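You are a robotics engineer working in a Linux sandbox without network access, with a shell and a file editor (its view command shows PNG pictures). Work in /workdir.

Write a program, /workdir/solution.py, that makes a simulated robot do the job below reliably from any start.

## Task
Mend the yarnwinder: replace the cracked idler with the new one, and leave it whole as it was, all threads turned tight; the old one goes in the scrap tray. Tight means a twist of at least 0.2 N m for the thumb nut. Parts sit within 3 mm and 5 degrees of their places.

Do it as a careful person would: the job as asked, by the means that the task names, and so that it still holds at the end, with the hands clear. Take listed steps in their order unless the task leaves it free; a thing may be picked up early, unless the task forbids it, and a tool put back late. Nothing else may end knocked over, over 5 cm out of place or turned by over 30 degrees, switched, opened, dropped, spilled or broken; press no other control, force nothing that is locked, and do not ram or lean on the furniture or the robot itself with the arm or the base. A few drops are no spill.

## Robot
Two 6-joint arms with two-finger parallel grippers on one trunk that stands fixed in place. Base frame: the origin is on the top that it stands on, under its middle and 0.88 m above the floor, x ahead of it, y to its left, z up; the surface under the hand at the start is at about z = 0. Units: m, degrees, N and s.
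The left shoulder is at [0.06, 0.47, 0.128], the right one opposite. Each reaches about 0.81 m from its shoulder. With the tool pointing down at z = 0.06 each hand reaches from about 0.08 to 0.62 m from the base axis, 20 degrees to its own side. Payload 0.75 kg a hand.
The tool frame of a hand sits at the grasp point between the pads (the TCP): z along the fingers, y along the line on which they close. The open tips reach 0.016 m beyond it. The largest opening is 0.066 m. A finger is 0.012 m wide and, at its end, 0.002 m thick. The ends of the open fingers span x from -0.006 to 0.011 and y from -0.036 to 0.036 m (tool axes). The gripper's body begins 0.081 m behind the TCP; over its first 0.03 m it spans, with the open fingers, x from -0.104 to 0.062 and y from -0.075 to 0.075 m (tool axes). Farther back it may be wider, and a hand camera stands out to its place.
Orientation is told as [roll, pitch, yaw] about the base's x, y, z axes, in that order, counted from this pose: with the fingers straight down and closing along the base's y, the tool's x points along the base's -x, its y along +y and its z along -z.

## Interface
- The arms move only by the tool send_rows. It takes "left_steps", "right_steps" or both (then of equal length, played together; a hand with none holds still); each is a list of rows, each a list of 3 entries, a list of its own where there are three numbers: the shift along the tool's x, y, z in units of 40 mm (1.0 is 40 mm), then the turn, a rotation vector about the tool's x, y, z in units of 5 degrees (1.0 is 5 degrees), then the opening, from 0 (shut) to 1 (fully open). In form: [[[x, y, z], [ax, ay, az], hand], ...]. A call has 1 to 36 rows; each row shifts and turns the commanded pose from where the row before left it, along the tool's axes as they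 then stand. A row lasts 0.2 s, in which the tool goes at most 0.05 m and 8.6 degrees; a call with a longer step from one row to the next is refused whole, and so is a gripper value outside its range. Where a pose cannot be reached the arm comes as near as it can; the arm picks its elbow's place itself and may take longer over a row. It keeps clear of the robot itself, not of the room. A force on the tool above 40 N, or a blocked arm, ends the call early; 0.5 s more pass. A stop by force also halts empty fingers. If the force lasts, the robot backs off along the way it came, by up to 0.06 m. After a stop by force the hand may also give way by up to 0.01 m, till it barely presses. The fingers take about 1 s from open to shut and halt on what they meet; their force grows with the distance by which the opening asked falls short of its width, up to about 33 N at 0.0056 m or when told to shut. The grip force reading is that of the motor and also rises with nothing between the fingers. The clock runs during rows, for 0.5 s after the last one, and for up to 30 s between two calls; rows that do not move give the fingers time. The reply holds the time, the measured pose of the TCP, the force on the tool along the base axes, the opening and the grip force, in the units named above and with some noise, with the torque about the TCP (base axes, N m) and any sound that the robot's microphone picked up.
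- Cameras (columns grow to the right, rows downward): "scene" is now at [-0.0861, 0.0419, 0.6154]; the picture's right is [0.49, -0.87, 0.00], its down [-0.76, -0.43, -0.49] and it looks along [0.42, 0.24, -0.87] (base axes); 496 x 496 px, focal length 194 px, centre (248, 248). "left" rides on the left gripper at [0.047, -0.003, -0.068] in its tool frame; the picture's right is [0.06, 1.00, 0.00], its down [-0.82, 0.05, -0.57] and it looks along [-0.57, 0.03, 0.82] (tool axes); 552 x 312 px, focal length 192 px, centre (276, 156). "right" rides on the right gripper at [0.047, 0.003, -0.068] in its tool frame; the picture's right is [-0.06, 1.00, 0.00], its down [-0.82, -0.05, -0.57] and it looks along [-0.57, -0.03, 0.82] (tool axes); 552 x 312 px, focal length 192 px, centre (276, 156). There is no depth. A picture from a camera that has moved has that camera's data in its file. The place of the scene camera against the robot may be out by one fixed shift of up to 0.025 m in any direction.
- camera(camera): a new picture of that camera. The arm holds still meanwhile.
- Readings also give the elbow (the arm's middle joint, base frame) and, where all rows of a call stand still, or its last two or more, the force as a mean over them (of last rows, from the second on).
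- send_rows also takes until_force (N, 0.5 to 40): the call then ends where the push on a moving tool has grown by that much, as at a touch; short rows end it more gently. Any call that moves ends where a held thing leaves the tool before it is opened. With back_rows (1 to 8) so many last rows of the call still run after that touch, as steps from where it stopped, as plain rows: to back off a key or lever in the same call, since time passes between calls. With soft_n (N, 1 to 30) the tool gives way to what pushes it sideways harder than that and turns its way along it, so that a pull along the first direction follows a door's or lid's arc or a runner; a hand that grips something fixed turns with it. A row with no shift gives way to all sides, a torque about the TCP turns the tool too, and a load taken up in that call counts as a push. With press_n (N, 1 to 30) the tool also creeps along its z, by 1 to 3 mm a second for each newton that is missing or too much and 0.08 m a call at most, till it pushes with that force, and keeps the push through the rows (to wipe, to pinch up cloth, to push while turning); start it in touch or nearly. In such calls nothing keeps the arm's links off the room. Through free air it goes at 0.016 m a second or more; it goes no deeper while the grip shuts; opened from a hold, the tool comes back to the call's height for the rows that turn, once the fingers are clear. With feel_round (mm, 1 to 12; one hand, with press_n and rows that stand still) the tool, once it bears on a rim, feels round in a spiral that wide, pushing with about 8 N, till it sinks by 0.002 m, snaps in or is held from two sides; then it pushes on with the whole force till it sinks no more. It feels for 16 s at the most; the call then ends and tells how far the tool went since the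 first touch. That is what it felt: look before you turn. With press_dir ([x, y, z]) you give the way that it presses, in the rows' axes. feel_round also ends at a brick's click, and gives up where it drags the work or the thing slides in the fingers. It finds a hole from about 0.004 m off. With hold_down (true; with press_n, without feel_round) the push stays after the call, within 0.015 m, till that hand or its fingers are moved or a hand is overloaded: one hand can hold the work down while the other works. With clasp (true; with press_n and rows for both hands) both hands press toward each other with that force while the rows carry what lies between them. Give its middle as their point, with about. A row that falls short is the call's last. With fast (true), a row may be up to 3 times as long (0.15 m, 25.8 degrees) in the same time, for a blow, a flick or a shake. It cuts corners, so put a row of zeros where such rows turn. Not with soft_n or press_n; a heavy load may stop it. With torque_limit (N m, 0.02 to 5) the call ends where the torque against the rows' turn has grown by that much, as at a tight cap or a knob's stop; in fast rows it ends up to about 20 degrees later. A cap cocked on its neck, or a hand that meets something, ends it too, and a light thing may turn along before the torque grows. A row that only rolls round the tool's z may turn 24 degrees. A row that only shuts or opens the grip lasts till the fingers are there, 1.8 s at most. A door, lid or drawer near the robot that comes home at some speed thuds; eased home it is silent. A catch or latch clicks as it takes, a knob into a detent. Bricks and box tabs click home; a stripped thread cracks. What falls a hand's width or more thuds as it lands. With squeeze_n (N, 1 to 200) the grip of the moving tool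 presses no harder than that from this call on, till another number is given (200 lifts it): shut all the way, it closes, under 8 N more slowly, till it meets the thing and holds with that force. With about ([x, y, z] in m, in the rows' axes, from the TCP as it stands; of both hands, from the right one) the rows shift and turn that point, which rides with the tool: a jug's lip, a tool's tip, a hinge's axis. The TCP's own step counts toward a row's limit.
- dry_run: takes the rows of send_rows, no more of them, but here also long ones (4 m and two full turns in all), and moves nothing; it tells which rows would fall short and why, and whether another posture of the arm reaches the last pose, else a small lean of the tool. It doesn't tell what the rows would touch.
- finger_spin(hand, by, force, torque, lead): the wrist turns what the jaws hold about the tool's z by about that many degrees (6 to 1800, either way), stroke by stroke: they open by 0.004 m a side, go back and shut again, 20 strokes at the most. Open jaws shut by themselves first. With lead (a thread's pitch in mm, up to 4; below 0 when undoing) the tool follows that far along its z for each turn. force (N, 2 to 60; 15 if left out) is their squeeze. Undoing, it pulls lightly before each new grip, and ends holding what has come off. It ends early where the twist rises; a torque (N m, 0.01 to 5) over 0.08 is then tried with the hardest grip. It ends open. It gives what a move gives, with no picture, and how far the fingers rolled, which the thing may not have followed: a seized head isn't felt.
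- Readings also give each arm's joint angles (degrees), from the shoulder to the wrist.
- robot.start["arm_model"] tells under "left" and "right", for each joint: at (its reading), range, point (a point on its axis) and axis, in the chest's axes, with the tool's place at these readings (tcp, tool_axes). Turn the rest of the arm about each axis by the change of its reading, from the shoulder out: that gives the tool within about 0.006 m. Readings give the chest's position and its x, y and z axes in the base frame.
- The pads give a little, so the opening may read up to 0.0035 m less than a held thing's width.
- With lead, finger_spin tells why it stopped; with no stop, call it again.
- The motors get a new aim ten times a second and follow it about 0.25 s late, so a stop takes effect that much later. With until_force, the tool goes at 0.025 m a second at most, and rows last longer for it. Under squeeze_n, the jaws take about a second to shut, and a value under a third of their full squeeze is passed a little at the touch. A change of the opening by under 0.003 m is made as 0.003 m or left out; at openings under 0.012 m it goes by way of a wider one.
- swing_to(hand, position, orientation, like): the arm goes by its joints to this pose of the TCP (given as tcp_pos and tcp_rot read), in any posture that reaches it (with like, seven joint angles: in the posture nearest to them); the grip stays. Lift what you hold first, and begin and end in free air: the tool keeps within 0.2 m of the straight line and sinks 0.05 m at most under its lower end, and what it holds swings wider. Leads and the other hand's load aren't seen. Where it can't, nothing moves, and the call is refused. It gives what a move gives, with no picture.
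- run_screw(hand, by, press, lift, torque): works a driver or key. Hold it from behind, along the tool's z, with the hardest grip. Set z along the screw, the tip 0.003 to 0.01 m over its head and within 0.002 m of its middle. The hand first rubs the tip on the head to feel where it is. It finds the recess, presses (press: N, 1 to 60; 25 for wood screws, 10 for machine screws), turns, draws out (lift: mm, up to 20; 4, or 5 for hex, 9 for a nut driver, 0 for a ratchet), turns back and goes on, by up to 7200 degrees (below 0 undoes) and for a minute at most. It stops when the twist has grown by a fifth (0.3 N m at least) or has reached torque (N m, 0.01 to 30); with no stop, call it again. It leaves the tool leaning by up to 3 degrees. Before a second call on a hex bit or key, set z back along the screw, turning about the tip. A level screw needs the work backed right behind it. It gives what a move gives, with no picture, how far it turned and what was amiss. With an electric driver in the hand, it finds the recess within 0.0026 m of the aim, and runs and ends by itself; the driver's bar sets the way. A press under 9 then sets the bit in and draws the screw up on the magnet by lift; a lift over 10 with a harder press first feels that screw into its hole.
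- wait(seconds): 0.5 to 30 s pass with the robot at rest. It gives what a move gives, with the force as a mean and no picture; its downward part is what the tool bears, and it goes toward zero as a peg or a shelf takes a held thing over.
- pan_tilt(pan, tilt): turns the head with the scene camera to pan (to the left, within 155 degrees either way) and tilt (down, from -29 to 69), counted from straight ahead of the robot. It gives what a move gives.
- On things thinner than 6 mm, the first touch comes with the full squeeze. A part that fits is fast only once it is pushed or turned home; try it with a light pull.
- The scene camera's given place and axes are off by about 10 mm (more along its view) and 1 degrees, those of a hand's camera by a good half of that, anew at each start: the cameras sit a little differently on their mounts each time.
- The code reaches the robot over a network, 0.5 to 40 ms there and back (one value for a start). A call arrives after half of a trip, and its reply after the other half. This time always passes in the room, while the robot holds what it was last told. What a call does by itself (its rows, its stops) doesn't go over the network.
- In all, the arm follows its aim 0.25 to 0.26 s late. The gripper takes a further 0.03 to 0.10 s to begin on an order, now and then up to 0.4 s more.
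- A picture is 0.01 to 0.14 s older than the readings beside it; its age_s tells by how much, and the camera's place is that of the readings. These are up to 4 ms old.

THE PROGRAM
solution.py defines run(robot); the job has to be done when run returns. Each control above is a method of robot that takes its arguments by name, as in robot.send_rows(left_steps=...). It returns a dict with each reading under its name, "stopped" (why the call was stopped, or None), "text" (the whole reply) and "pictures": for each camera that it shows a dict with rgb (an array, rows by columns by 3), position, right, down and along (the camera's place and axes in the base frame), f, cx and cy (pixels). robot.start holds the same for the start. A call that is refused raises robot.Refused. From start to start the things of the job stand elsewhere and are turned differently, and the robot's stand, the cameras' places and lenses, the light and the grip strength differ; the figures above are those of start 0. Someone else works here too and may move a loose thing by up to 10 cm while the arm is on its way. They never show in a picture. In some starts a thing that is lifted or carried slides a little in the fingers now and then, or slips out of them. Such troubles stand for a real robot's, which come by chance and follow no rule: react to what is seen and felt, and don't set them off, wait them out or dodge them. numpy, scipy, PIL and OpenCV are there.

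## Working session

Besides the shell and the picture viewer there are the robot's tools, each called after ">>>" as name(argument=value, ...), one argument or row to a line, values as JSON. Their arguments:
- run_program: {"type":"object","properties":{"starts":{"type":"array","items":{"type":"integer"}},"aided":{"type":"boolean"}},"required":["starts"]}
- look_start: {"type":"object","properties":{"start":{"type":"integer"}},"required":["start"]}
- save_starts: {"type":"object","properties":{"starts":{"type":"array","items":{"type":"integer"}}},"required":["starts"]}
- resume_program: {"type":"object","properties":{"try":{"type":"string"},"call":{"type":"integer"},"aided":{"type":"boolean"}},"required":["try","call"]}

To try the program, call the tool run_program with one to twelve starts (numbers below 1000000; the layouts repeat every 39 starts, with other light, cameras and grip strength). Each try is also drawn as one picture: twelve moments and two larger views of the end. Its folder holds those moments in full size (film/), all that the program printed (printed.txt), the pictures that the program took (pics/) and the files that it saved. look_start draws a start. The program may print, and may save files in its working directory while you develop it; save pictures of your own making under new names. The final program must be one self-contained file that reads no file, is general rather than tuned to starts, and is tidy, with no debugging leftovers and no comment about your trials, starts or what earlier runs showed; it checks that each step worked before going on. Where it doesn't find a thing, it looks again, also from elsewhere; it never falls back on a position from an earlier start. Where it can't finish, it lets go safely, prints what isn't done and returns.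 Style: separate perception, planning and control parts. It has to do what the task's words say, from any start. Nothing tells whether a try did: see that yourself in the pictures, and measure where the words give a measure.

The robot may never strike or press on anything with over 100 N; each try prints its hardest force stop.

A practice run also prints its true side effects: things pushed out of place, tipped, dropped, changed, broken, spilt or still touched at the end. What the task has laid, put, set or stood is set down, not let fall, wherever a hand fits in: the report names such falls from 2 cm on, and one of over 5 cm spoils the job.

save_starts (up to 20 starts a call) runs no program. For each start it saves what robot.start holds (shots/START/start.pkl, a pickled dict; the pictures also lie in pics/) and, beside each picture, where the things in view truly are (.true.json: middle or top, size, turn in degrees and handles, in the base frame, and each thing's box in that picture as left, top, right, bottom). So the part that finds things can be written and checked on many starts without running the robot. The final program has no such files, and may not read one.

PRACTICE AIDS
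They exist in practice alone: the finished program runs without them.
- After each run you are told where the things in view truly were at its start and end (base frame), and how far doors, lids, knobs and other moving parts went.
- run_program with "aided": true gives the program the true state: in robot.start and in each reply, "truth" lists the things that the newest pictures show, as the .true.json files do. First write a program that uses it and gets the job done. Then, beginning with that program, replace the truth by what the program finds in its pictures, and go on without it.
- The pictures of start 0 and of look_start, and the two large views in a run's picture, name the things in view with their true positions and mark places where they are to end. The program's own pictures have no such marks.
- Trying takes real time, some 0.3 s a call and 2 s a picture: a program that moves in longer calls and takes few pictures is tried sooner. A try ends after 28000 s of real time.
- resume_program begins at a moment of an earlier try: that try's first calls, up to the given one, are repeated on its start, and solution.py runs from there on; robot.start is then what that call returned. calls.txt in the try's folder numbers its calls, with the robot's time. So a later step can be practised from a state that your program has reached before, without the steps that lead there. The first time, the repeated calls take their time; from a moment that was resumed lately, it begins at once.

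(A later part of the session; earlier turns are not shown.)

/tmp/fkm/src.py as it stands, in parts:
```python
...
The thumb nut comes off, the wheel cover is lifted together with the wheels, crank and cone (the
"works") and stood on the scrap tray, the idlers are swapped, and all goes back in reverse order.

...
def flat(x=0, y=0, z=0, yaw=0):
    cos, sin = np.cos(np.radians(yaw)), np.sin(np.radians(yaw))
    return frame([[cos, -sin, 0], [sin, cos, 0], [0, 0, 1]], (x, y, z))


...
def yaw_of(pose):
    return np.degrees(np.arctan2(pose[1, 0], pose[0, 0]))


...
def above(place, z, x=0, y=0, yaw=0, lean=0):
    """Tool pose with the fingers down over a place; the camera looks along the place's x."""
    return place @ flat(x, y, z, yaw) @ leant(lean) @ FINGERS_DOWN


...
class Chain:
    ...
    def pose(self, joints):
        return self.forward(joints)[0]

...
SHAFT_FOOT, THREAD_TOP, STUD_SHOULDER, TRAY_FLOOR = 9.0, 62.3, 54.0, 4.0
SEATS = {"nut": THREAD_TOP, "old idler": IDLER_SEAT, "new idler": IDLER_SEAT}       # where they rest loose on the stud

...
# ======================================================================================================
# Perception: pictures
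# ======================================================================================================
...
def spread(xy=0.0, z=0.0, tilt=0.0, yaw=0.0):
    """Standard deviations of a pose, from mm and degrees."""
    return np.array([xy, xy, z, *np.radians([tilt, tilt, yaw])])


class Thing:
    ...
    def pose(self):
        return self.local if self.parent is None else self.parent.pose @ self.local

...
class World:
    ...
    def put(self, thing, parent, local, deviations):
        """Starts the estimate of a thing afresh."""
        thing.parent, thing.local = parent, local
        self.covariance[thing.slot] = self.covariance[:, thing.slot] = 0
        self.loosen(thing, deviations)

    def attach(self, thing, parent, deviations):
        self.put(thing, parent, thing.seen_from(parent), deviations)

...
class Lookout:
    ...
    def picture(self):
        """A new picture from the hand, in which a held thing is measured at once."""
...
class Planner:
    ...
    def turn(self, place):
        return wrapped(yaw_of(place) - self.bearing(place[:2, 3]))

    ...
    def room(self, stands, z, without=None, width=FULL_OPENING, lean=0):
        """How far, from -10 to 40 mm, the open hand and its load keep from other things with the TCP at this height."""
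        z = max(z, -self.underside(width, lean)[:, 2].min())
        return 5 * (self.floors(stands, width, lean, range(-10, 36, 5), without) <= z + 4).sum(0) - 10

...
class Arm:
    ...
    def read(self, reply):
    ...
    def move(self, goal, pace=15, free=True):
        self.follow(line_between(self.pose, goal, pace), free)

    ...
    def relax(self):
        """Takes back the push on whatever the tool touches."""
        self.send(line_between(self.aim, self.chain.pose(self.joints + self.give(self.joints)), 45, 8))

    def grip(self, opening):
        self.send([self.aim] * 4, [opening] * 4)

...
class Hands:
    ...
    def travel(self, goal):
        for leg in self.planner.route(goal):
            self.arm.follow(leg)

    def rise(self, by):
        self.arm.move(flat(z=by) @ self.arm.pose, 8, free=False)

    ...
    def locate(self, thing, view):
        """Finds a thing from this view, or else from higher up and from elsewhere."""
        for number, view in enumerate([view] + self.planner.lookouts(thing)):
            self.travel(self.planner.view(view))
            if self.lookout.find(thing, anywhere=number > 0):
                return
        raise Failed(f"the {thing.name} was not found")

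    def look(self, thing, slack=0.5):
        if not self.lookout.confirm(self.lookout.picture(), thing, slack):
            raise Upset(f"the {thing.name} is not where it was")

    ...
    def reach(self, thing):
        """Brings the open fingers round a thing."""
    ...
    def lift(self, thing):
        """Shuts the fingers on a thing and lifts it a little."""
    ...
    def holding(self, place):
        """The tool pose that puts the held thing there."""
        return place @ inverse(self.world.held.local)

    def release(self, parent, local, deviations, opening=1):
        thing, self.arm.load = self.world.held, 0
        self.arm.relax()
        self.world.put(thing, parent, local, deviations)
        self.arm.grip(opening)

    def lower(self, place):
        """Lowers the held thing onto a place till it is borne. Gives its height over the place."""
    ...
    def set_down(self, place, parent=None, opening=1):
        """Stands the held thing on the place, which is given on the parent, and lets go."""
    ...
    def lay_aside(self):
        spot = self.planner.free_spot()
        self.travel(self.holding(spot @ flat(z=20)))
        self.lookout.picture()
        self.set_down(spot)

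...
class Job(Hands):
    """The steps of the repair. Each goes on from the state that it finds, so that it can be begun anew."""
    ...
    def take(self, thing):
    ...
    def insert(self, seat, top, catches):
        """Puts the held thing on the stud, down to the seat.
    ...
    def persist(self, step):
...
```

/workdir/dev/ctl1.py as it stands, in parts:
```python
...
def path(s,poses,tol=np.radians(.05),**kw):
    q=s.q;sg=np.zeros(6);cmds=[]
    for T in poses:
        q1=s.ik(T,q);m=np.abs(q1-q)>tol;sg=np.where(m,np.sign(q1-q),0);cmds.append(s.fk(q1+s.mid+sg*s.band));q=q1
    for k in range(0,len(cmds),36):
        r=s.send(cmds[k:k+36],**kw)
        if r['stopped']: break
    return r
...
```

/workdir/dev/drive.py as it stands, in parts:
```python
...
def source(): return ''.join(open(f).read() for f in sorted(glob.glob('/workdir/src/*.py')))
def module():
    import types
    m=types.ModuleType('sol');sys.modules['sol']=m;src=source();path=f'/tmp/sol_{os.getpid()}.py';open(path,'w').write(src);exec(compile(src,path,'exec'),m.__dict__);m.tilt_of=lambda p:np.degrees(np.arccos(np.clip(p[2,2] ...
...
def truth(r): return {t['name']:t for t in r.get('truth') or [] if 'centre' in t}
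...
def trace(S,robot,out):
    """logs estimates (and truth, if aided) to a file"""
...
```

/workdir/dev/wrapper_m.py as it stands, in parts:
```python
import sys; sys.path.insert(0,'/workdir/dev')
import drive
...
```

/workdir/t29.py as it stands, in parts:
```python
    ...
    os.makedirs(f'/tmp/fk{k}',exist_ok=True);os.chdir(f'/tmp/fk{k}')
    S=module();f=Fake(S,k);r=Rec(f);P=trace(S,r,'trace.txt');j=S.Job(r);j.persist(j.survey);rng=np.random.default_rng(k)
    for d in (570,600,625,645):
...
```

```bash
cd /workdir && cat > dev/wrapper_tray.py <<'EOF'
import sys; sys.path.insert(0,'/workdir/dev')
from drive import *
S=module()
def far(j,P,rng,tp):
    w,pl=j.world,j.planner;room=pl.room
    pl.room=lambda st,z,without=None,width=66,lean=0:room(st,z,without,width,lean)*(lean<0)-10*(lean>=0)
    j.persist(lambda:(j.reach(w.new),j.lift(w.new)));del pl.room
    d=rng.uniform(590,630);a=np.arange(-80,-40,1.);xy=pl.shoulder+d*np.c_[np.cos(np.radians(a)),np.sin(np.radians(a))]
    r=pl.room(np.c_[xy,a],0,lean=-22);k=np.argmax(r+rng.uniform(0,10,len(a)))
    if r[k]<15 or w.new.lean>=0: print('no far spot');j.lay_aside();return
    spot=S.flat(*xy[k],0,a[k]);j.travel(j.holding(spot@S.flat(z=20)));j.lookout.picture();j.set_down(spot)
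    at=tp('new idler')[:2];w.put(w.new,None,spot@S.flat(-80),S.spread(5));j.persist(lambda:j.take(w.new))
    print('far',round(float(np.linalg.norm(at-pl.shoulder))),'fetched')
@wrap
def run(robot):
    open('src.py','w').write(source());P=trace(S,robot,'trace.txt');j=S.Job(robot);w,arm=j.world,j.arm
    rng=np.random.default_rng(int(robot.start['pictures']['scene']['rgb'].sum()))
    def tp(name):
        t={}
        for n,a,r in robot.log[-6:]: t.update(truth(r))
        t=t[name];return np.r_[1000*np.array(t['centre']),t['yaw'],t['tilt']]
    j.persist(j.survey)
    try: far(j,P,rng,tp)
    except S.Failed as e: print('far test:',e)
    def first():
        j.take(w.new)
        place=min([S.flat(z=4,yaw=y) for y in (90,-90)],key=lambda p:abs(j.planner.turn(w.tray.pose@p)))
        j.locate(w.tray,j.holding(w.tray.pose@place@S.flat(z=70)));j.travel(j.holding(w.tray.pose@place@S.flat(z=36)));j.look(w.tray,2)
        j.set_down(place,w.tray,.9);return S.yaw_of(place)
    side=j.persist(first);delta=w.new.pose[:2,3]-tp('new idler')[:2];out=[]
    for n in range(36):
        v='ACD'[n%3];i,t=tp('new idler'),tp('scrap tray');yaw=S.yaw_of(w.tray.pose)+side
        yaw+=(t[3]-S.yaw_of(w.tray.pose)+90)%180-90
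        if t[4]>3 or np.linalg.norm(i[:2]-t[:2])>12 or 3<i[4]<177: print('ended at',n,i,t);break
        w.put(w.new,None,S.flat(*(i[:2]+delta),4,yaw),S.spread());dz,dx=rng.uniform(-1.5,1),rng.uniform(-1,2);t0=i0=None
        try:
            goal=S.above(w.new.pose,19.5+dz,1.6+dx,yaw=rng.uniform(-8,8));arm.move(goal,6);arm.relax();arm.grip(0)
            w.attach(w.new,w.hand,S.spread());arm.load=.4;arm.move(S.flat(z=9)@arm.pose,4,free=False);width=arm.width
            place=S.flat(*(t[:2]+delta+rng.uniform(-1.5,1.5,2)),4,yaw);arm.move(j.holding(place@S.flat(z=5)),5)
            if v=='C': arm.grip((arm.width+1.5)/66)
            h=j.lower(place);F=arm.support
            if v=='D': j.rise(2.5)
            i0,t0=tp('new idler'),tp('scrap tray')
            if v=='C': arm.load=0;arm.relax();w.put(w.new,None,place,S.spread());arm.grip(.9)
            else: j.release(None,place,S.spread(),.9)
            note=''
        except S.Upset as e:
            note=str(e)[:110]
            if w.held: w.put(w.new,None,S.flat(z=4),S.spread())
            arm.grip(.9)
        if t0 is None: i0,t0=i,t
        di,dt=tp('new idler')-i0,tp('scrap tray')-t0;out.append((v,width,dz,dx,h,F,i0[2],di,dt,note));pickle.dump(out,open('out.pkl','wb'))
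        if note or max(np.abs(di[:2]).max(),np.abs(dt[:3]).max())>2.5 or abs(di[4])>5: print(n,v,round(width,1),di,dt,note)
    j.rise(100)
EOF
cp dev/wrapper_tray.py solution.py && python3 -c "import ast;ast.parse(open('solution.py').read())"
```

```text
(no output)
```

>>> run_program(
  starts=[70,64,22,532,524,526,111,160,207,374,391,418],
  aided=true,
)

```text
start 70: the program ran to its end; ended at 213 s after 138 calls; force stops 0; side effects: none; picture: runs/057_start70/film.png
truly, at the start (base frame, m): yarnwinder base middle [0.182, 0.103, 0.059], turned -47.0 degrees; new idler middle [0.26, 0.282, 0.008], turned -124.0 degrees; wheel cover middle [0.171, 0.115, 0.051], turned -47.0 degrees; thumb nut middle [0.174, 0.111, 0.062], turned -47.0 degrees; winder crank middle [0.121, 0.168, 0.087], turned -47.0 degrees; winding cone middle [0.206, 0.077, 0.099], turned -47.0 degrees; scrap tray top [0.359, 0.303, 0.004], turned -99.0 degrees; stapler arm middle [0.25, 0.499, 0.041], turned to -0.0 degrees (shut 0.0, open 9.0); bag sealer plug middle [0.393, -0.57, 0.085], turned -90.0 degrees; stapler middle [0.25, 0.5, 0.016], turned -90.0 degrees; kitchen scale middle [0.3, -0.37, 0.009], turned -90.0 degrees; mount board card middle [0.45, 0.52, 0.002], turned -90.0 degrees; scrap tray middle [0.359, 0.303, 0.014], turned -99.0 degrees; paste pot middle [0.51, 0.4, 0.015], turned -90.0 degrees; ink pad middle [0.3, 0.71, 0.008], turned -90.0 degrees; repair ticket middle [0.43, 0.71, 0.001], turned -90.0 degrees
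truly, at the end (base frame, m): yarnwinder base middle [0.182, 0.103, 0.059], turned -47.0 degrees; new idler middle [0.363, 0.307, 0.012], turned -172.0 degrees; wheel cover middle [0.171, 0.115, 0.051], turned -47.0 degrees; thumb nut middle [0.174, 0.111, 0.062], turned -47.0 degrees; winder crank middle [0.121, 0.168, 0.087], turned -47.0 degrees; winding cone middle [0.206, 0.077, 0.099], turned -47.0 degrees; scrap tray top [0.361, 0.296, 0.004], turned -99.0 degrees; scrap tray middle [0.361, 0.296, 0.014], turned -99.0 degrees; paste pot middle [0.51, 0.4, 0.015], turned -90.0 degrees; yarnwinder leaflet middle [0.53, 0.145, 0.133], turned -90.0 degrees; stapler arm middle [0.25, 0.499, 0.041], turned to -0.0 degrees (shut 0.0, open 9.0); stapler middle [0.25, 0.5, 0.016], turned -90.0 degrees; mount board card middle [0.45, 0.52, 0.002], turned -90.0 degrees; bag sealer plug middle [0.393, -0.57, 0.085], turned -90.0 degrees; kitchen scale middle [0.3, -0.37, 0.009], turned -90.0 degrees; pattern weight middle [0.62, 0.55, 0.023], turned 90.0 degrees
truly, parts that move: stapler arm turns from 0 (shut) to 9 (open) degrees: -0 at the start, -0 to -0 on the way, -0 at the end
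far 620 fetched
4 C 48.1 [ 1.  2.  7. -1. 17.] [ 0. -4.  0.  1.  0.] 
ended at 5 [ 363.  305.   19. -171.   17.] [361. 296.  14. -99.   0.]

start 64: the program ran to its end; ended at 254 s after 171 calls; force stops 0; side effects: none; picture: runs/057_start64/film.png
truly, at the start (base frame, m): yarnwinder base middle [0.153, 0.12, 0.059], turned -94.0 degrees; new idler middle [0.237, 0.367, 0.008], turned -92.0 degrees; wheel cover middle [0.154, 0.136, 0.051], turned -94.0 degrees; thumb nut middle [0.154, 0.131, 0.062], turned -94.0 degrees; winder crank middle [0.159, 0.208, 0.087], turned -94.0 degrees; winding cone middle [0.151, 0.084, 0.099], turned -94.0 degrees; scrap tray top [0.344, 0.354, 0.004], turned 168.0 degrees; bag sealer plug middle [0.393, -0.52, 0.085], turned -90.0 degrees; stapler arm middle [0.25, 0.549, 0.041], turned to -0.0 degrees (shut 0.0, open 9.0); kitchen scale tare button middle [0.214, -0.375, 0.019], slid to -0.0 (shut 0.0, open 0.002); kitchen scale middle [0.3, -0.32, 0.009], turned -90.0 degrees; stapler middle [0.25, 0.55, 0.016], turned -90.0 degrees; scrap tray middle [0.344, 0.354, 0.014], turned 168.0 degrees; bag sealer cord middle [0.256, -0.654, 0.007]; mount board card middle [0.45, 0.57, 0.002], turned -90.0 degrees; paste pot middle [0.51, 0.45, 0.015], turned -90.0 degrees
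truly, at the end (base frame, m): yarnwinder base middle [0.153, 0.12, 0.059], turned -94.0 degrees; new idler middle [0.379, 0.345, 0.012], turned -33.0 degrees; wheel cover middle [0.154, 0.136, 0.051], turned -94.0 degrees; thumb nut middle [0.154, 0.131, 0.062], turned -94.0 degrees; winder crank middle [0.159, 0.208, 0.087], turned -94.0 degrees; winding cone middle [0.151, 0.084, 0.099], turned -94.0 degrees; scrap tray top [0.365, 0.344, 0.004], turned 168.0 degrees; scrap tray middle [0.365, 0.344, 0.014], turned 168.0 degrees; yarnwinder leaflet middle [0.53, 0.195, 0.133], turned -90.0 degrees; paste pot middle [0.51, 0.45, 0.015], turned -90.0 degrees; stapler middle [0.25, 0.55, 0.016], turned -90.0 degrees; stapler arm middle [0.25, 0.549, 0.041], turned to -0.0 degrees (shut 0.0, open 9.0); bag sealer plug middle [0.393, -0.52, 0.085], turned -90.0 degrees; mount board card middle [0.45, 0.57, 0.002], turned -90.0 degrees; kitchen scale tare button middle [0.214, -0.375, 0.019], slid to -0.0 (shut 0.0, open 0.002); kitchen scale middle [0.3, -0.32, 0.009], turned -90.0 degrees
truly, parts that move: stapler arm turns from 0 (shut) to 9 (open) degrees: -0 at the start, -0 to -0 on the way, -0 at the end; kitchen scale tare button slides from 0 (shut) to 2 (open) mm: -0 at the start, -0 to -0 on the way, -0 at the end
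no far spot
11 D 48.9 [  7.   4.   8. 124. 149.] [-1. -1.  0.  0.  0.] 
ended at 12 [374. 347.  24. -36. 149.] [365. 344.  14. 168.   0.]

start 22: the program ran to its end; ended at 608 s after 419 calls; force stops 0; side effects: none; picture: runs/057_start22/film.png
truly, at the start (base frame, m): yarnwinder base middle [0.219, 0.01, 0.059], turned -56.0 degrees; new idler middle [0.226, 0.284, 0.008], turned -104.0 degrees; wheel cover middle [0.21, 0.023, 0.051], turned -56.0 degrees; thumb nut middle [0.213, 0.018, 0.062], turned -56.0 degrees; winder crank middle [0.17, 0.083, 0.087], turned -56.0 degrees; winding cone middle [0.24, -0.02, 0.099], turned -56.0 degrees; scrap tray top [0.333, 0.278, 0.004], turned -79.0 degrees; carded fat quarter middle [0.25, -0.19, 0.008], turned 0.0 degrees; rolled tape measure middle [0.39, -0.2, 0.009], turned 90.0 degrees; scrap tray middle [0.333, 0.278, 0.014], turned -79.0 degrees; yarnwinder leaflet middle [0.53, 0.095, 0.133], turned -90.0 degrees; stapler arm middle [0.25, 0.449, 0.041], turned to -0.0 degrees (shut 0.0, open 9.0); stapler middle [0.25, 0.45, 0.016], turned -90.0 degrees; button blank middle [0.566, -0.153, 0.009], turned 90.0 degrees; paste pot middle [0.51, 0.35, 0.015], turned -90.0 degrees; button blank middle [0.566, -0.2, 0.009], turned 90.0 degrees
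truly, at the end (base frame, m): yarnwinder base middle [0.219, 0.01, 0.059], turned -56.0 degrees; new idler middle [0.355, 0.246, 0.012], turned -64.0 degrees; wheel cover middle [0.21, 0.023, 0.051], turned -56.0 degrees; thumb nut middle [0.213, 0.018, 0.062], turned -56.0 degrees; winder crank middle [0.17, 0.083, 0.087], turned -56.0 degrees; winding cone middle [0.24, -0.02, 0.099], turned -56.0 degrees; scrap tray top [0.354, 0.248, 0.004], turned -78.0 degrees; scrap tray middle [0.354, 0.248, 0.014], turned -78.0 degrees; paste pot middle [0.51, 0.35, 0.015], turned -90.0 degrees; yarnwinder leaflet middle [0.533, 0.097, 0.133], turned -90.0 degrees; stapler middle [0.25, 0.45, 0.016], turned -90.0 degrees; stapler arm middle [0.25, 0.449, 0.041], turned to -0.0 degrees (shut 0.0, open 9.0); mount board card middle [0.45, 0.47, 0.002], turned -90.0 degrees; kitchen scale middle [0.3, -0.42, 0.009], turned -90.0 degrees; bag sealer plug middle [0.393, -0.62, 0.085], turned -90.0 degrees; kitchen scale tare button middle [0.214, -0.475, 0.019], slid to -0.0 (shut 0.0, open 0.002)
truly, parts that move: stapler arm turns from 0 (shut) to 9 (open) degrees: -0 at the start, -0 to -0 on the way, -0 at the end; kitchen scale tare button slides from 0 (shut) to 2 (open) mm: -0 at the start, -0 to -0 on the way, -0 at the end
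[28] Beginning anew, because the new idler is not where it was.
far 604 fetched
3 A 47.0 [-6. -3.  0.  7.  0.] [-8. -1.  0.  0.  0.] 
32 D 47.8 [-2. -1. -2. -2.  0.] [-1.  7.  0. -1.  0.]

start 532: the program ran to its end; ended at 463 s after 315 calls; force stops 0; side effects: none; picture: runs/057_start532/film.png
truly, at the start (base frame, m): yarnwinder base middle [0.153, 0.12, 0.059], turned -94.0 degrees; new idler middle [0.237, 0.367, 0.008], turned -92.0 degrees; wheel cover middle [0.154, 0.136, 0.051], turned -94.0 degrees; thumb nut middle [0.154, 0.131, 0.062], turned -94.0 degrees; winder crank middle [0.159, 0.208, 0.087], turned -94.0 degrees; winding cone middle [0.151, 0.084, 0.099], turned -94.0 degrees; scrap tray top [0.344, 0.354, 0.004], turned 168.0 degrees; stapler arm middle [0.25, 0.549, 0.041], turned to -0.0 degrees (shut 0.0, open 9.0); bag sealer plug middle [0.393, -0.52, 0.085], turned -90.0 degrees; stapler middle [0.25, 0.55, 0.016], turned -90.0 degrees; scrap tray middle [0.344, 0.354, 0.014], turned 168.0 degrees; mount board card middle [0.45, 0.57, 0.002], turned -90.0 degrees; paste pot middle [0.51, 0.45, 0.015], turned -90.0 degrees; kitchen scale tare button middle [0.214, -0.375, 0.019], slid to -0.0 (shut 0.0, open 0.002); kitchen scale middle [0.3, -0.32, 0.009], turned -90.0 degrees; bag sealer cord middle [0.256, -0.654, 0.007]
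truly, at the end (base frame, m): yarnwinder base middle [0.153, 0.12, 0.059], turned -94.0 degrees; new idler middle [0.373, 0.365, 0.031], turned 146.0 degrees; wheel cover middle [0.154, 0.136, 0.051], turned -94.0 degrees; thumb nut middle [0.154, 0.131, 0.062], turned -94.0 degrees; winder crank middle [0.159, 0.208, 0.087], turned -94.0 degrees; winding cone middle [0.151, 0.084, 0.099], turned -94.0 degrees; cracked idler middle [0.154, 0.131, 0.035], turned -94.0 degrees; scrap tray top [0.375, 0.349, 0.004], turned 163.0 degrees; scrap tray middle [0.375, 0.349, 0.014], turned 163.0 degrees; paste pot middle [0.51, 0.45, 0.015], turned -90.0 degrees; yarnwinder leaflet middle [0.53, 0.195, 0.133], turned -90.0 degrees; stapler middle [0.25, 0.55, 0.016], turned -90.0 degrees; stapler arm middle [0.25, 0.549, 0.041], turned to -0.0 degrees (shut 0.0, open 9.0); bag sealer plug middle [0.393, -0.52, 0.085], turned -90.0 degrees; mount board card middle [0.45, 0.57, 0.002], turned -90.0 degrees; kitchen scale tare button middle [0.214, -0.375, 0.019], slid to -0.0 (shut 0.0, open 0.002)
truly, parts that move: stapler arm turns from 0 (shut) to 9 (open) degrees: -0 at the start, -0 to -0 on the way, -0 at the end; kitchen scale tare button slides from 0 (shut) to 2 (open) mm: -0 at the start, -0 to -0 on the way, -0 at the end
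no far spot
5 D 47.6 [ 3. -1. -3. -1.  0.] [0. 0. 0. 0. 0.] 
27 A 46.8 [ 1. 18. 19. -3. 90.] [-1.  5.  0. -4.  0.] 
ended at 28 [373. 365.  31. 146.  90.] [375. 349.  14. 163.   0.]

start 524: the program ran to its end; ended at 586 s after 410 calls; force stops 0; side effects: none; picture: runs/057_start524/film.png
truly, at the start (base frame, m): yarnwinder base middle [0.269, 0.11, 0.059], turned -79.0 degrees; drive wheel middle [0.257, 0.174, 0.043], turned -79.0 degrees; new idler middle [0.225, 0.294, 0.008], turned -56.0 degrees; wheel cover middle [0.266, 0.125, 0.051], turned -79.0 degrees; thumb nut middle [0.267, 0.12, 0.062], turned -79.0 degrees; winder crank middle [0.252, 0.197, 0.087], turned -79.0 degrees; winding cone middle [0.277, 0.074, 0.099], turned -79.0 degrees; cracked idler middle [0.267, 0.12, 0.035], turned -79.0 degrees; scrap tray top [0.323, 0.354, 0.004], turned -96.0 degrees; bag sealer plug middle [0.393, -0.57, 0.085], turned -90.0 degrees; kitchen scale tare button middle [0.214, -0.425, 0.019], slid to -0.0 (shut 0.0, open 0.002); kitchen scale middle [0.3, -0.37, 0.009], turned -90.0 degrees; stapler arm middle [0.25, 0.499, 0.041], turned to -0.0 degrees (shut 0.0, open 9.0); scrap tray middle [0.323, 0.354, 0.014], turned -96.0 degrees; stapler middle [0.25, 0.5, 0.016], turned -90.0 degrees; bag sealer cord middle [0.256, -0.704, 0.007]
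truly, at the end (base frame, m): yarnwinder base middle [0.269, 0.11, 0.059], turned -79.0 degrees; drive wheel middle [0.257, 0.174, 0.043], turned -79.0 degrees; new idler middle [0.335, 0.364, 0.012], turned 37.0 degrees; wheel cover middle [0.266, 0.125, 0.051], turned -79.0 degrees; thumb nut middle [0.267, 0.12, 0.062], turned -79.0 degrees; winder crank middle [0.252, 0.197, 0.087], turned -79.0 degrees; winding cone middle [0.277, 0.074, 0.099], turned -79.0 degrees; cracked idler middle [0.267, 0.12, 0.035], turned -79.0 degrees; scrap tray top [0.336, 0.366, 0.004], turned -96.0 degrees; scrap tray middle [0.336, 0.366, 0.014], turned -96.0 degrees; stapler arm middle [0.25, 0.499, 0.041], turned to -0.0 degrees (shut 0.0, open 9.0); stapler middle [0.25, 0.5, 0.016], turned -90.0 degrees; paste pot middle [0.51, 0.4, 0.015], turned -90.0 degrees; mount board card middle [0.45, 0.52, 0.002], turned -90.0 degrees; bag sealer plug middle [0.393, -0.57, 0.085], turned -90.0 degrees; yarnwinder leaflet middle [0.53, 0.145, 0.133], turned -90.0 degrees
truly, parts that move: kitchen scale tare button slides from 0 (shut) to 2 (open) mm: -0 at the start, -0 to -0 on the way, -0 at the end; stapler arm turns from 0 (shut) to 9 (open) degrees: -0 at the start, -0 to -0 on the way, -0 at the end
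far 608 fetched
3 A 47.0 [2. 3. 0. 0. 0.] [0. 1. 0. 0. 0.] 
19 C 47.4 [0. 0. 0. 0. 0.] [0. 0. 0. 0. 0.] the arm was stopped: stopped in row 1 (left hand): the held thing left the tool; the commanded pose is now the

start 526: the program ran to its end; ended at 583 s after 407 calls; force stops 0; side effects: none; picture: runs/057_start526/film.png
truly, at the start (base frame, m): yarnwinder base middle [0.211, 0.079, 0.059], turned -69.0 degrees; new idler middle [0.211, 0.285, 0.008], turned -68.0 degrees; wheel cover middle [0.205, 0.094, 0.051], turned -69.0 degrees; thumb nut middle [0.207, 0.089, 0.062], turned -69.0 degrees; winder crank middle [0.179, 0.162, 0.087], turned -69.0 degrees; winding cone middle [0.224, 0.046, 0.099], turned -69.0 degrees; cracked idler middle [0.207, 0.089, 0.035], turned -69.0 degrees; scrap tray top [0.369, 0.307, 0.004], turned -84.0 degrees; bag sealer plug middle [0.393, -0.57, 0.085], turned -90.0 degrees; kitchen scale tare button middle [0.214, -0.425, 0.019], slid to -0.0 (shut 0.0, open 0.002); kitchen scale middle [0.3, -0.37, 0.009], turned -90.0 degrees; stapler arm middle [0.25, 0.499, 0.041], turned to -0.0 degrees (shut 0.0, open 9.0); scrap tray middle [0.369, 0.307, 0.014], turned -84.0 degrees; stapler middle [0.25, 0.5, 0.016], turned -90.0 degrees; bag sealer cord middle [0.256, -0.704, 0.007]; weaving frame base middle [0.56, -0.438, 0.053], turned -90.0 degrees
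truly, at the end (base frame, m): yarnwinder base middle [0.211, 0.079, 0.059], turned -69.0 degrees; new idler middle [0.382, 0.306, 0.012], turned 81.0 degrees; wheel cover middle [0.205, 0.094, 0.051], turned -69.0 degrees; thumb nut middle [0.207, 0.089, 0.062], turned -69.0 degrees; winder crank middle [0.179, 0.162, 0.087], turned -69.0 degrees; winding cone middle [0.224, 0.046, 0.099], turned -69.0 degrees; scrap tray top [0.384, 0.306, 0.004], turned -82.0 degrees; scrap tray middle [0.384, 0.306, 0.014], turned -82.0 degrees; paste pot middle [0.51, 0.4, 0.015], turned -90.0 degrees; yarnwinder leaflet middle [0.53, 0.145, 0.133], turned -90.0 degrees; stapler arm middle [0.25, 0.499, 0.041], turned to -0.0 degrees (shut 0.0, open 9.0); stapler middle [0.25, 0.5, 0.016], turned -90.0 degrees; mount board card middle [0.45, 0.52, 0.002], turned -90.0 degrees; bag sealer plug middle [0.393, -0.57, 0.085], turned -90.0 degrees; pattern weight middle [0.62, 0.47, 0.023], turned 90.0 degrees; kitchen scale tare button middle [0.214, -0.425, 0.019], slid to -0.0 (shut 0.0, open 0.002)
truly, parts that move: kitchen scale tare button slides from 0 (shut) to 2 (open) mm: -0 at the start, -0 to -0 on the way, -0 at the end; stapler arm turns from 0 (shut) to 9 (open) degrees: -0 at the start, -0 to -0 on the way, -0 at the end
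far 604 fetched
7 C 48.1 [-1.  4.  0. -1.  0.] [0. 1. 0. 0. 0.] the arm was stopped: stopped in row 1 (left hand): the held thing left the tool; the commanded pose is now the
16 C 47.7 [ 0. -1.  0.  1.  0.] [0. 0. 0. 0. 0.] the arm was stopped: stopped in row 1 (left hand): the held thing left the tool; the commanded pose is now the
34 C 47.7 [-1. -1.  0. -1.  0.] [0. 1. 0. 0. 0.] the arm was stopped: stopped in row 1 (left hand): the held thing left the tool; the commanded pose is now the

start 111: the program ran to its end; ended at 542 s after 377 calls; force stops 0; side effects: none; picture: runs/057_start111/film.png
truly, at the start (base frame, m): yarnwinder base middle [0.227, 0.139, 0.059], turned -111.0 degrees; new idler middle [0.152, 0.367, 0.008], turned -80.0 degrees; wheel cover middle [0.233, 0.154, 0.051], turned -111.0 degrees; thumb nut middle [0.231, 0.149, 0.062], turned -111.0 degrees; winder crank middle [0.259, 0.222, 0.087], turned -111.0 degrees; winding cone middle [0.214, 0.105, 0.099], turned -111.0 degrees; scrap tray top [0.304, 0.362, 0.004], turned -175.0 degrees; bag sealer plug middle [0.343, -0.52, 0.085], turned -90.0 degrees; scrap tray middle [0.304, 0.362, 0.014], turned -175.0 degrees; yarnwinder leaflet middle [0.48, 0.195, 0.133], turned -90.0 degrees; kitchen scale tare button middle [0.164, -0.375, 0.019], slid to -0.0 (shut 0.0, open 0.002); kitchen scale middle [0.25, -0.32, 0.009], turned -90.0 degrees; weaving frame base middle [0.494, -0.385, 0.053], turned -94.0 degrees; bag sealer cord middle [0.206, -0.654, 0.007]; stapler arm middle [0.2, 0.549, 0.041], turned to -0.0 degrees (shut 0.0, open 9.0); paste pot middle [0.46, 0.45, 0.015], turned -90.0 degrees
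truly, at the end (base frame, m): yarnwinder base middle [0.227, 0.139, 0.059], turned -111.0 degrees; new idler middle [0.353, 0.343, 0.012], turned -133.0 degrees; wheel cover middle [0.233, 0.154, 0.051], turned -111.0 degrees; thumb nut middle [0.231, 0.149, 0.062], turned -111.0 degrees; winder crank middle [0.259, 0.222, 0.087], turned -111.0 degrees; winding cone middle [0.214, 0.105, 0.099], turned -111.0 degrees; scrap tray top [0.349, 0.345, 0.004], turned 178.0 degrees; scrap tray middle [0.349, 0.345, 0.014], turned 178.0 degrees; paste pot middle [0.46, 0.45, 0.015], turned -90.0 degrees; yarnwinder leaflet middle [0.49, 0.193, 0.133], turned -92.0 degrees; bag sealer plug middle [0.343, -0.52, 0.085], turned -90.0 degrees; mount board card middle [0.4, 0.57, 0.002], turned -90.0 degrees; stapler middle [0.2, 0.55, 0.016], turned -90.0 degrees; stapler arm middle [0.2, 0.549, 0.041], turned to -0.0 degrees (shut 0.0, open 9.0); kitchen scale tare button middle [0.164, -0.375, 0.019], slid to -0.0 (shut 0.0, open 0.002); kitchen scale middle [0.25, -0.32, 0.009], turned -90.0 degrees
truly, parts that move: kitchen scale tare button slides from 0 (shut) to 2 (open) mm: -0 at the start, -0 to -0 on the way, -0 at the end; stapler arm turns from 0 (shut) to 9 (open) degrees: -0 at the start, -0 to -0 on the way, -0 at the end
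no far spot
1 C 48.3 [ 3.  1.  0. -5.  0.] [-3. -2.  0.  2.  0.]

start 160: the program ran to its end; ended at 590 s after 404 calls; force stops 0; side effects: none; picture: runs/057_start160/film.png
truly, at the start (base frame, m): yarnwinder base middle [0.206, 0.15, 0.059], turned -158.0 degrees; new idler middle [0.225, 0.334, 0.008], turned -75.0 degrees; wheel cover middle [0.221, 0.156, 0.051], turned -158.0 degrees; winder crank middle [0.288, 0.184, 0.087], turned -158.0 degrees; winding cone middle [0.173, 0.136, 0.099], turned -158.0 degrees; scrap tray top [0.35, 0.309, 0.004], turned -94.0 degrees; bag sealer plug middle [0.393, -0.57, 0.085], turned -90.0 degrees; scrap tray middle [0.35, 0.309, 0.014], turned -94.0 degrees; stapler arm middle [0.25, 0.499, 0.041], turned to -0.0 degrees (shut 0.0, open 9.0); paste pot middle [0.51, 0.4, 0.015], turned -90.0 degrees; mount board card middle [0.45, 0.52, 0.002], turned -90.0 degrees; stapler middle [0.25, 0.5, 0.016], turned -90.0 degrees; kitchen scale middle [0.3, -0.37, 0.009], turned -90.0 degrees; yarnwinder leaflet middle [0.53, 0.145, 0.133], turned -90.0 degrees; pattern weight middle [0.62, 0.47, 0.023], turned 90.0 degrees; pattern weight middle [0.62, 0.55, 0.023], turned 90.0 degrees
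truly, at the end (base frame, m): yarnwinder base middle [0.206, 0.15, 0.059], turned -158.0 degrees; new idler middle [0.374, 0.295, 0.012], turned -54.0 degrees; wheel cover middle [0.221, 0.156, 0.051], turned -158.0 degrees; winder crank middle [0.288, 0.184, 0.087], turned -158.0 degrees; winding cone middle [0.173, 0.136, 0.099], turned -158.0 degrees; scrap tray top [0.372, 0.297, 0.004], turned -94.0 degrees; scrap tray middle [0.372, 0.297, 0.014], turned -94.0 degrees; paste pot middle [0.51, 0.4, 0.015], turned -90.0 degrees; yarnwinder leaflet middle [0.53, 0.145, 0.133], turned -90.0 degrees; stapler arm middle [0.25, 0.499, 0.041], turned to -0.0 degrees (shut 0.0, open 9.0); stapler middle [0.25, 0.5, 0.016], turned -90.0 degrees; mount board card middle [0.45, 0.52, 0.002], turned -90.0 degrees; bag sealer plug middle [0.393, -0.57, 0.085], turned -90.0 degrees; pattern weight middle [0.62, 0.47, 0.023], turned 90.0 degrees; kitchen scale middle [0.3, -0.37, 0.009], turned -90.0 degrees; pattern weight middle [0.62, 0.55, 0.023], turned 90.0 degrees
truly, parts that move: stapler arm turns from 0 (shut) to 9 (open) degrees: -0 at the start, -0 to -0 on the way, -0 at the end; bag sealer arm turns from 20 (shut) to 0 (open) degrees: 20 at the start, 20 to 20 on the way, 20 at the end; kitchen scale tare button slides from 0 (shut) to 2 (open) mm: -0 at the start, -0 to -0 on the way, -0 at the end
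far 601 fetched
3 A 48.6 [0. 1. 0. 0. 0.] [-1.  3.  0.  0.  0.]

start 207: the program ran to its end; ended at 579 s after 411 calls; force stops 0; side effects: none; picture: runs/057_start207/film.png
truly, at the start (base frame, m): yarnwinder base middle [0.171, 0.091, 0.059], turned -111.0 degrees; new idler middle [0.243, 0.298, 0.008], turned -80.0 degrees; wheel cover middle [0.177, 0.106, 0.051], turned -111.0 degrees; thumb nut middle [0.174, 0.101, 0.062], turned -111.0 degrees; winder crank middle [0.203, 0.173, 0.087], turned -111.0 degrees; winding cone middle [0.158, 0.057, 0.099], turned -111.0 degrees; scrap tray top [0.351, 0.269, 0.004], turned -166.0 degrees; bag sealer plug middle [0.393, -0.57, 0.085], turned -90.0 degrees; stapler arm middle [0.25, 0.499, 0.041], turned to -0.0 degrees (shut 0.0, open 9.0); stapler middle [0.25, 0.5, 0.016], turned -90.0 degrees; mount board card middle [0.45, 0.52, 0.002], turned -90.0 degrees; kitchen scale tare button middle [0.214, -0.425, 0.019], slid to -0.0 (shut 0.0, open 0.002); kitchen scale middle [0.3, -0.37, 0.009], turned -90.0 degrees; paste pot middle [0.51, 0.4, 0.015], turned -90.0 degrees; scrap tray middle [0.351, 0.269, 0.014], turned -166.0 degrees; ink pad middle [0.3, 0.71, 0.008], turned -90.0 degrees
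truly, at the end (base frame, m): yarnwinder base middle [0.171, 0.091, 0.059], turned -111.0 degrees; new idler middle [0.383, 0.263, 0.012], turned -125.0 degrees; wheel cover middle [0.177, 0.106, 0.051], turned -111.0 degrees; thumb nut middle [0.174, 0.101, 0.062], turned -111.0 degrees; winder crank middle [0.203, 0.173, 0.087], turned -111.0 degrees; winding cone middle [0.158, 0.057, 0.099], turned -111.0 degrees; scrap tray top [0.381, 0.262, 0.004], turned -168.0 degrees; scrap tray middle [0.381, 0.262, 0.014], turned -168.0 degrees; yarnwinder leaflet middle [0.533, 0.144, 0.133], turned -91.0 degrees; paste pot middle [0.51, 0.4, 0.015], turned -90.0 degrees; bag sealer plug middle [0.393, -0.57, 0.085], turned -90.0 degrees; stapler middle [0.25, 0.5, 0.016], turned -90.0 degrees; stapler arm middle [0.25, 0.499, 0.041], turned to -0.0 degrees (shut 0.0, open 9.0); mount board card middle [0.45, 0.52, 0.002], turned -90.0 degrees; kitchen scale tare button middle [0.214, -0.425, 0.019], slid to -0.0 (shut 0.0, open 0.002); kitchen scale middle [0.3, -0.37, 0.009], turned -90.0 degrees
truly, parts that move: stapler arm turns from 0 (shut) to 9 (open) degrees: -0 at the start, -0 to -0 on the way, -0 at the end; kitchen scale tare button slides from 0 (shut) to 2 (open) mm: -0 at the start, -0 to -0 on the way, -0 at the end
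far 619 fetched

start 374: the program ran to its end; ended at 500 s after 356 calls; force stops 0; side effects: none; picture: runs/057_start374/film.png
truly, at the start (base frame, m): yarnwinder base middle [0.165, 0.068, 0.059], turned -80.0 degrees; new idler middle [0.23, 0.27, 0.008], turned -74.0 degrees; wheel cover middle [0.162, 0.084, 0.051], turned -80.0 degrees; thumb nut middle [0.163, 0.078, 0.062], turned -80.0 degrees; winder crank middle [0.15, 0.155, 0.087], turned -80.0 degrees; winding cone middle [0.172, 0.033, 0.099], turned -80.0 degrees; scrap tray top [0.354, 0.28, 0.004], turned 9.0 degrees; bag sealer plug middle [0.393, -0.62, 0.085], turned -90.0 degrees; kitchen scale middle [0.3, -0.42, 0.009], turned -90.0 degrees; kitchen scale tare button middle [0.214, -0.475, 0.019], slid to -0.0 (shut 0.0, open 0.002); stapler arm middle [0.25, 0.449, 0.041], turned to -0.0 degrees (shut 0.0, open 9.0); scrap tray middle [0.354, 0.28, 0.014], turned 9.0 degrees; stapler middle [0.25, 0.45, 0.016], turned -90.0 degrees; paste pot middle [0.51, 0.35, 0.015], turned -90.0 degrees; weaving frame base middle [0.559, -0.498, 0.053], turned -98.0 degrees; mount board card middle [0.45, 0.47, 0.002], turned -90.0 degrees
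truly, at the end (base frame, m): yarnwinder base middle [0.165, 0.068, 0.059], turned -80.0 degrees; new idler middle [0.354, 0.299, 0.025], turned 72.0 degrees; wheel cover middle [0.162, 0.084, 0.051], turned -80.0 degrees; thumb nut middle [0.163, 0.078, 0.062], turned -80.0 degrees; winder crank middle [0.15, 0.155, 0.087], turned -80.0 degrees; winding cone middle [0.172, 0.033, 0.099], turned -80.0 degrees; scrap tray top [0.367, 0.282, 0.004], turned -1.0 degrees; scrap tray middle [0.367, 0.282, 0.014], turned -1.0 degrees; paste pot middle [0.51, 0.35, 0.015], turned -90.0 degrees; yarnwinder leaflet middle [0.53, 0.095, 0.133], turned -90.0 degrees; stapler arm middle [0.25, 0.449, 0.041], turned to -0.0 degrees (shut 0.0, open 9.0); stapler middle [0.25, 0.45, 0.016], turned -90.0 degrees; mount board card middle [0.45, 0.47, 0.002], turned -90.0 degrees; bag sealer plug middle [0.393, -0.62, 0.085], turned -90.0 degrees; kitchen scale middle [0.3, -0.42, 0.009], turned -90.0 degrees; kitchen scale tare button middle [0.214, -0.475, 0.019], slid to -0.0 (shut 0.0, open 0.002)
truly, parts that move: kitchen scale tare button slides from 0 (shut) to 2 (open) mm: -0 at the start, -0 to -0 on the way, -0 at the end; stapler arm turns from 0 (shut) to 9 (open) degrees: -0 at the start, -0 to -0 on the way, -0 at the end
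far 610 fetched
17 D 47.4 [  2.   5.  -3. 190. 180.] [0. 0. 0. 0. 0.] 
29 D 46.8 [ -11.   31.   11.   45. -144.] [ -1.  16.   0. -10.   0.] 
ended at 30 [354. 299.  25.  72.  36.] [367. 282.  14.  -1.   0.]

start 391: the program ran to its end; ended at 434 s after 305 calls; force stops 0; side effects: none; picture: runs/057_start391/film.png
truly, at the start (base frame, m): yarnwinder base middle [0.254, 0.093, 0.059], turned -83.0 degrees; drive wheel middle [0.246, 0.158, 0.043], turned -83.0 degrees; new idler middle [0.248, 0.335, 0.008], turned -63.0 degrees; wheel cover middle [0.252, 0.109, 0.051], turned -83.0 degrees; thumb nut middle [0.253, 0.104, 0.062], turned -83.0 degrees; winder crank middle [0.243, 0.181, 0.087], turned -83.0 degrees; winding cone middle [0.259, 0.057, 0.099], turned -83.0 degrees; cracked idler middle [0.253, 0.104, 0.035], turned -83.0 degrees; scrap tray top [0.361, 0.297, 0.004], turned -88.0 degrees; bag sealer plug middle [0.393, -0.57, 0.085], turned -90.0 degrees; kitchen scale tare button middle [0.214, -0.425, 0.019], slid to -0.0 (shut 0.0, open 0.002); kitchen scale middle [0.3, -0.37, 0.009], turned -90.0 degrees; scrap tray middle [0.361, 0.297, 0.014], turned -88.0 degrees; stapler arm middle [0.25, 0.499, 0.041], turned to -0.0 degrees (shut 0.0, open 9.0); yarnwinder leaflet middle [0.53, 0.145, 0.133], turned -90.0 degrees; stapler middle [0.25, 0.5, 0.016], turned -90.0 degrees
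truly, at the end (base frame, m): yarnwinder base middle [0.254, 0.093, 0.059], turned -83.0 degrees; drive wheel middle [0.246, 0.158, 0.043], turned -83.0 degrees; new idler middle [0.383, 0.292, 0.012], turned -68.0 degrees; wheel cover middle [0.252, 0.109, 0.051], turned -83.0 degrees; thumb nut middle [0.253, 0.104, 0.062], turned -83.0 degrees; winder crank middle [0.243, 0.181, 0.087], turned -83.0 degrees; winding cone middle [0.259, 0.057, 0.099], turned -83.0 degrees; cracked idler middle [0.253, 0.104, 0.035], turned -83.0 degrees; scrap tray top [0.388, 0.279, 0.004], turned -83.0 degrees; scrap tray middle [0.388, 0.279, 0.014], turned -83.0 degrees; yarnwinder leaflet middle [0.53, 0.145, 0.133], turned -90.0 degrees; paste pot middle [0.51, 0.4, 0.015], turned -90.0 degrees; stapler middle [0.25, 0.5, 0.016], turned -90.0 degrees; stapler arm middle [0.25, 0.499, 0.041], turned to -0.0 degrees (shut 0.0, open 9.0); mount board card middle [0.45, 0.52, 0.002], turned -90.0 degrees; bag sealer plug middle [0.393, -0.57, 0.085], turned -90.0 degrees
truly, parts that move: kitchen scale tare button slides from 0 (shut) to 2 (open) mm: -0 at the start, -0 to -0 on the way, -0 at the end; stapler arm turns from 0 (shut) to 9 (open) degrees: -0 at the start, -0 to -0 on the way, -0 at the end
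far 589 fetched
23 D 48.4 [ 2.  2.  4.  9. 16.] [  7. -11.   0.   5.   0.] 
ended at 24 [384. 290.  19. -68.  16.] [388. 279.  14. -83.   0.]

start 418: the program ran to its end; ended at 573 s after 406 calls; force stops 0; side effects: none; picture: runs/057_start418/film.png
truly, at the start (base frame, m): yarnwinder base middle [0.134, 0.101, 0.059], turned -83.0 degrees; new idler middle [0.242, 0.3, 0.008], turned -105.0 degrees; wheel cover middle [0.132, 0.117, 0.051], turned -83.0 degrees; thumb nut middle [0.133, 0.111, 0.062], turned -83.0 degrees; winder crank middle [0.124, 0.189, 0.087], turned -83.0 degrees; winding cone middle [0.138, 0.065, 0.099], turned -83.0 degrees; scrap tray top [0.363, 0.257, 0.004], turned -12.0 degrees; stapler arm middle [0.25, 0.499, 0.041], turned to -0.0 degrees (shut 0.0, open 9.0); bag sealer plug middle [0.393, -0.57, 0.085], turned -90.0 degrees; stapler middle [0.25, 0.5, 0.016], turned -90.0 degrees; scrap tray middle [0.363, 0.257, 0.014], turned -12.0 degrees; paste pot middle [0.51, 0.4, 0.015], turned -90.0 degrees; mount board card middle [0.45, 0.52, 0.002], turned -90.0 degrees; kitchen scale tare button middle [0.214, -0.425, 0.019], slid to -0.0 (shut 0.0, open 0.002); kitchen scale middle [0.3, -0.37, 0.009], turned -90.0 degrees; yarnwinder leaflet middle [0.53, 0.145, 0.133], turned -90.0 degrees
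truly, at the end (base frame, m): yarnwinder base middle [0.134, 0.101, 0.059], turned -83.0 degrees; drive wheel middle [0.127, 0.166, 0.043], turned -83.0 degrees; new idler middle [0.366, 0.246, 0.012], turned 174.0 degrees; wheel cover middle [0.132, 0.117, 0.051], turned -83.0 degrees; thumb nut middle [0.133, 0.111, 0.062], turned -83.0 degrees; winder crank middle [0.124, 0.189, 0.087], turned -83.0 degrees; winding cone middle [0.138, 0.065, 0.099], turned -83.0 degrees; cracked idler middle [0.133, 0.111, 0.035], turned -83.0 degrees; scrap tray top [0.368, 0.248, 0.004], turned -14.0 degrees; scrap tray middle [0.368, 0.248, 0.014], turned -14.0 degrees; yarnwinder leaflet middle [0.53, 0.145, 0.133], turned -90.0 degrees; paste pot middle [0.51, 0.4, 0.015], turned -90.0 degrees; bag sealer plug middle [0.393, -0.57, 0.085], turned -90.0 degrees; stapler middle [0.25, 0.5, 0.016], turned -90.0 degrees; stapler arm middle [0.25, 0.499, 0.041], turned to -0.0 degrees (shut 0.0, open 9.0); mount board card middle [0.45, 0.52, 0.002], turned -90.0 degrees
truly, parts that move: stapler arm turns from 0 (shut) to 9 (open) degrees: -0 at the start, -0 to -0 on the way, -0 at the end; kitchen scale tare button slides from 0 (shut) to 2 (open) mm: -0 at the start, -0 to -0 on the way, -0 at the end
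far 616 fetched
11 D 47.7 [ 0. -1. -2. -2.  0.] [-8.  2.  0.  0.  0.] 
12 A 46.6 [ 0. -4.  0. 20.  0.] [-8.  2.  0. -2.  0.]
```

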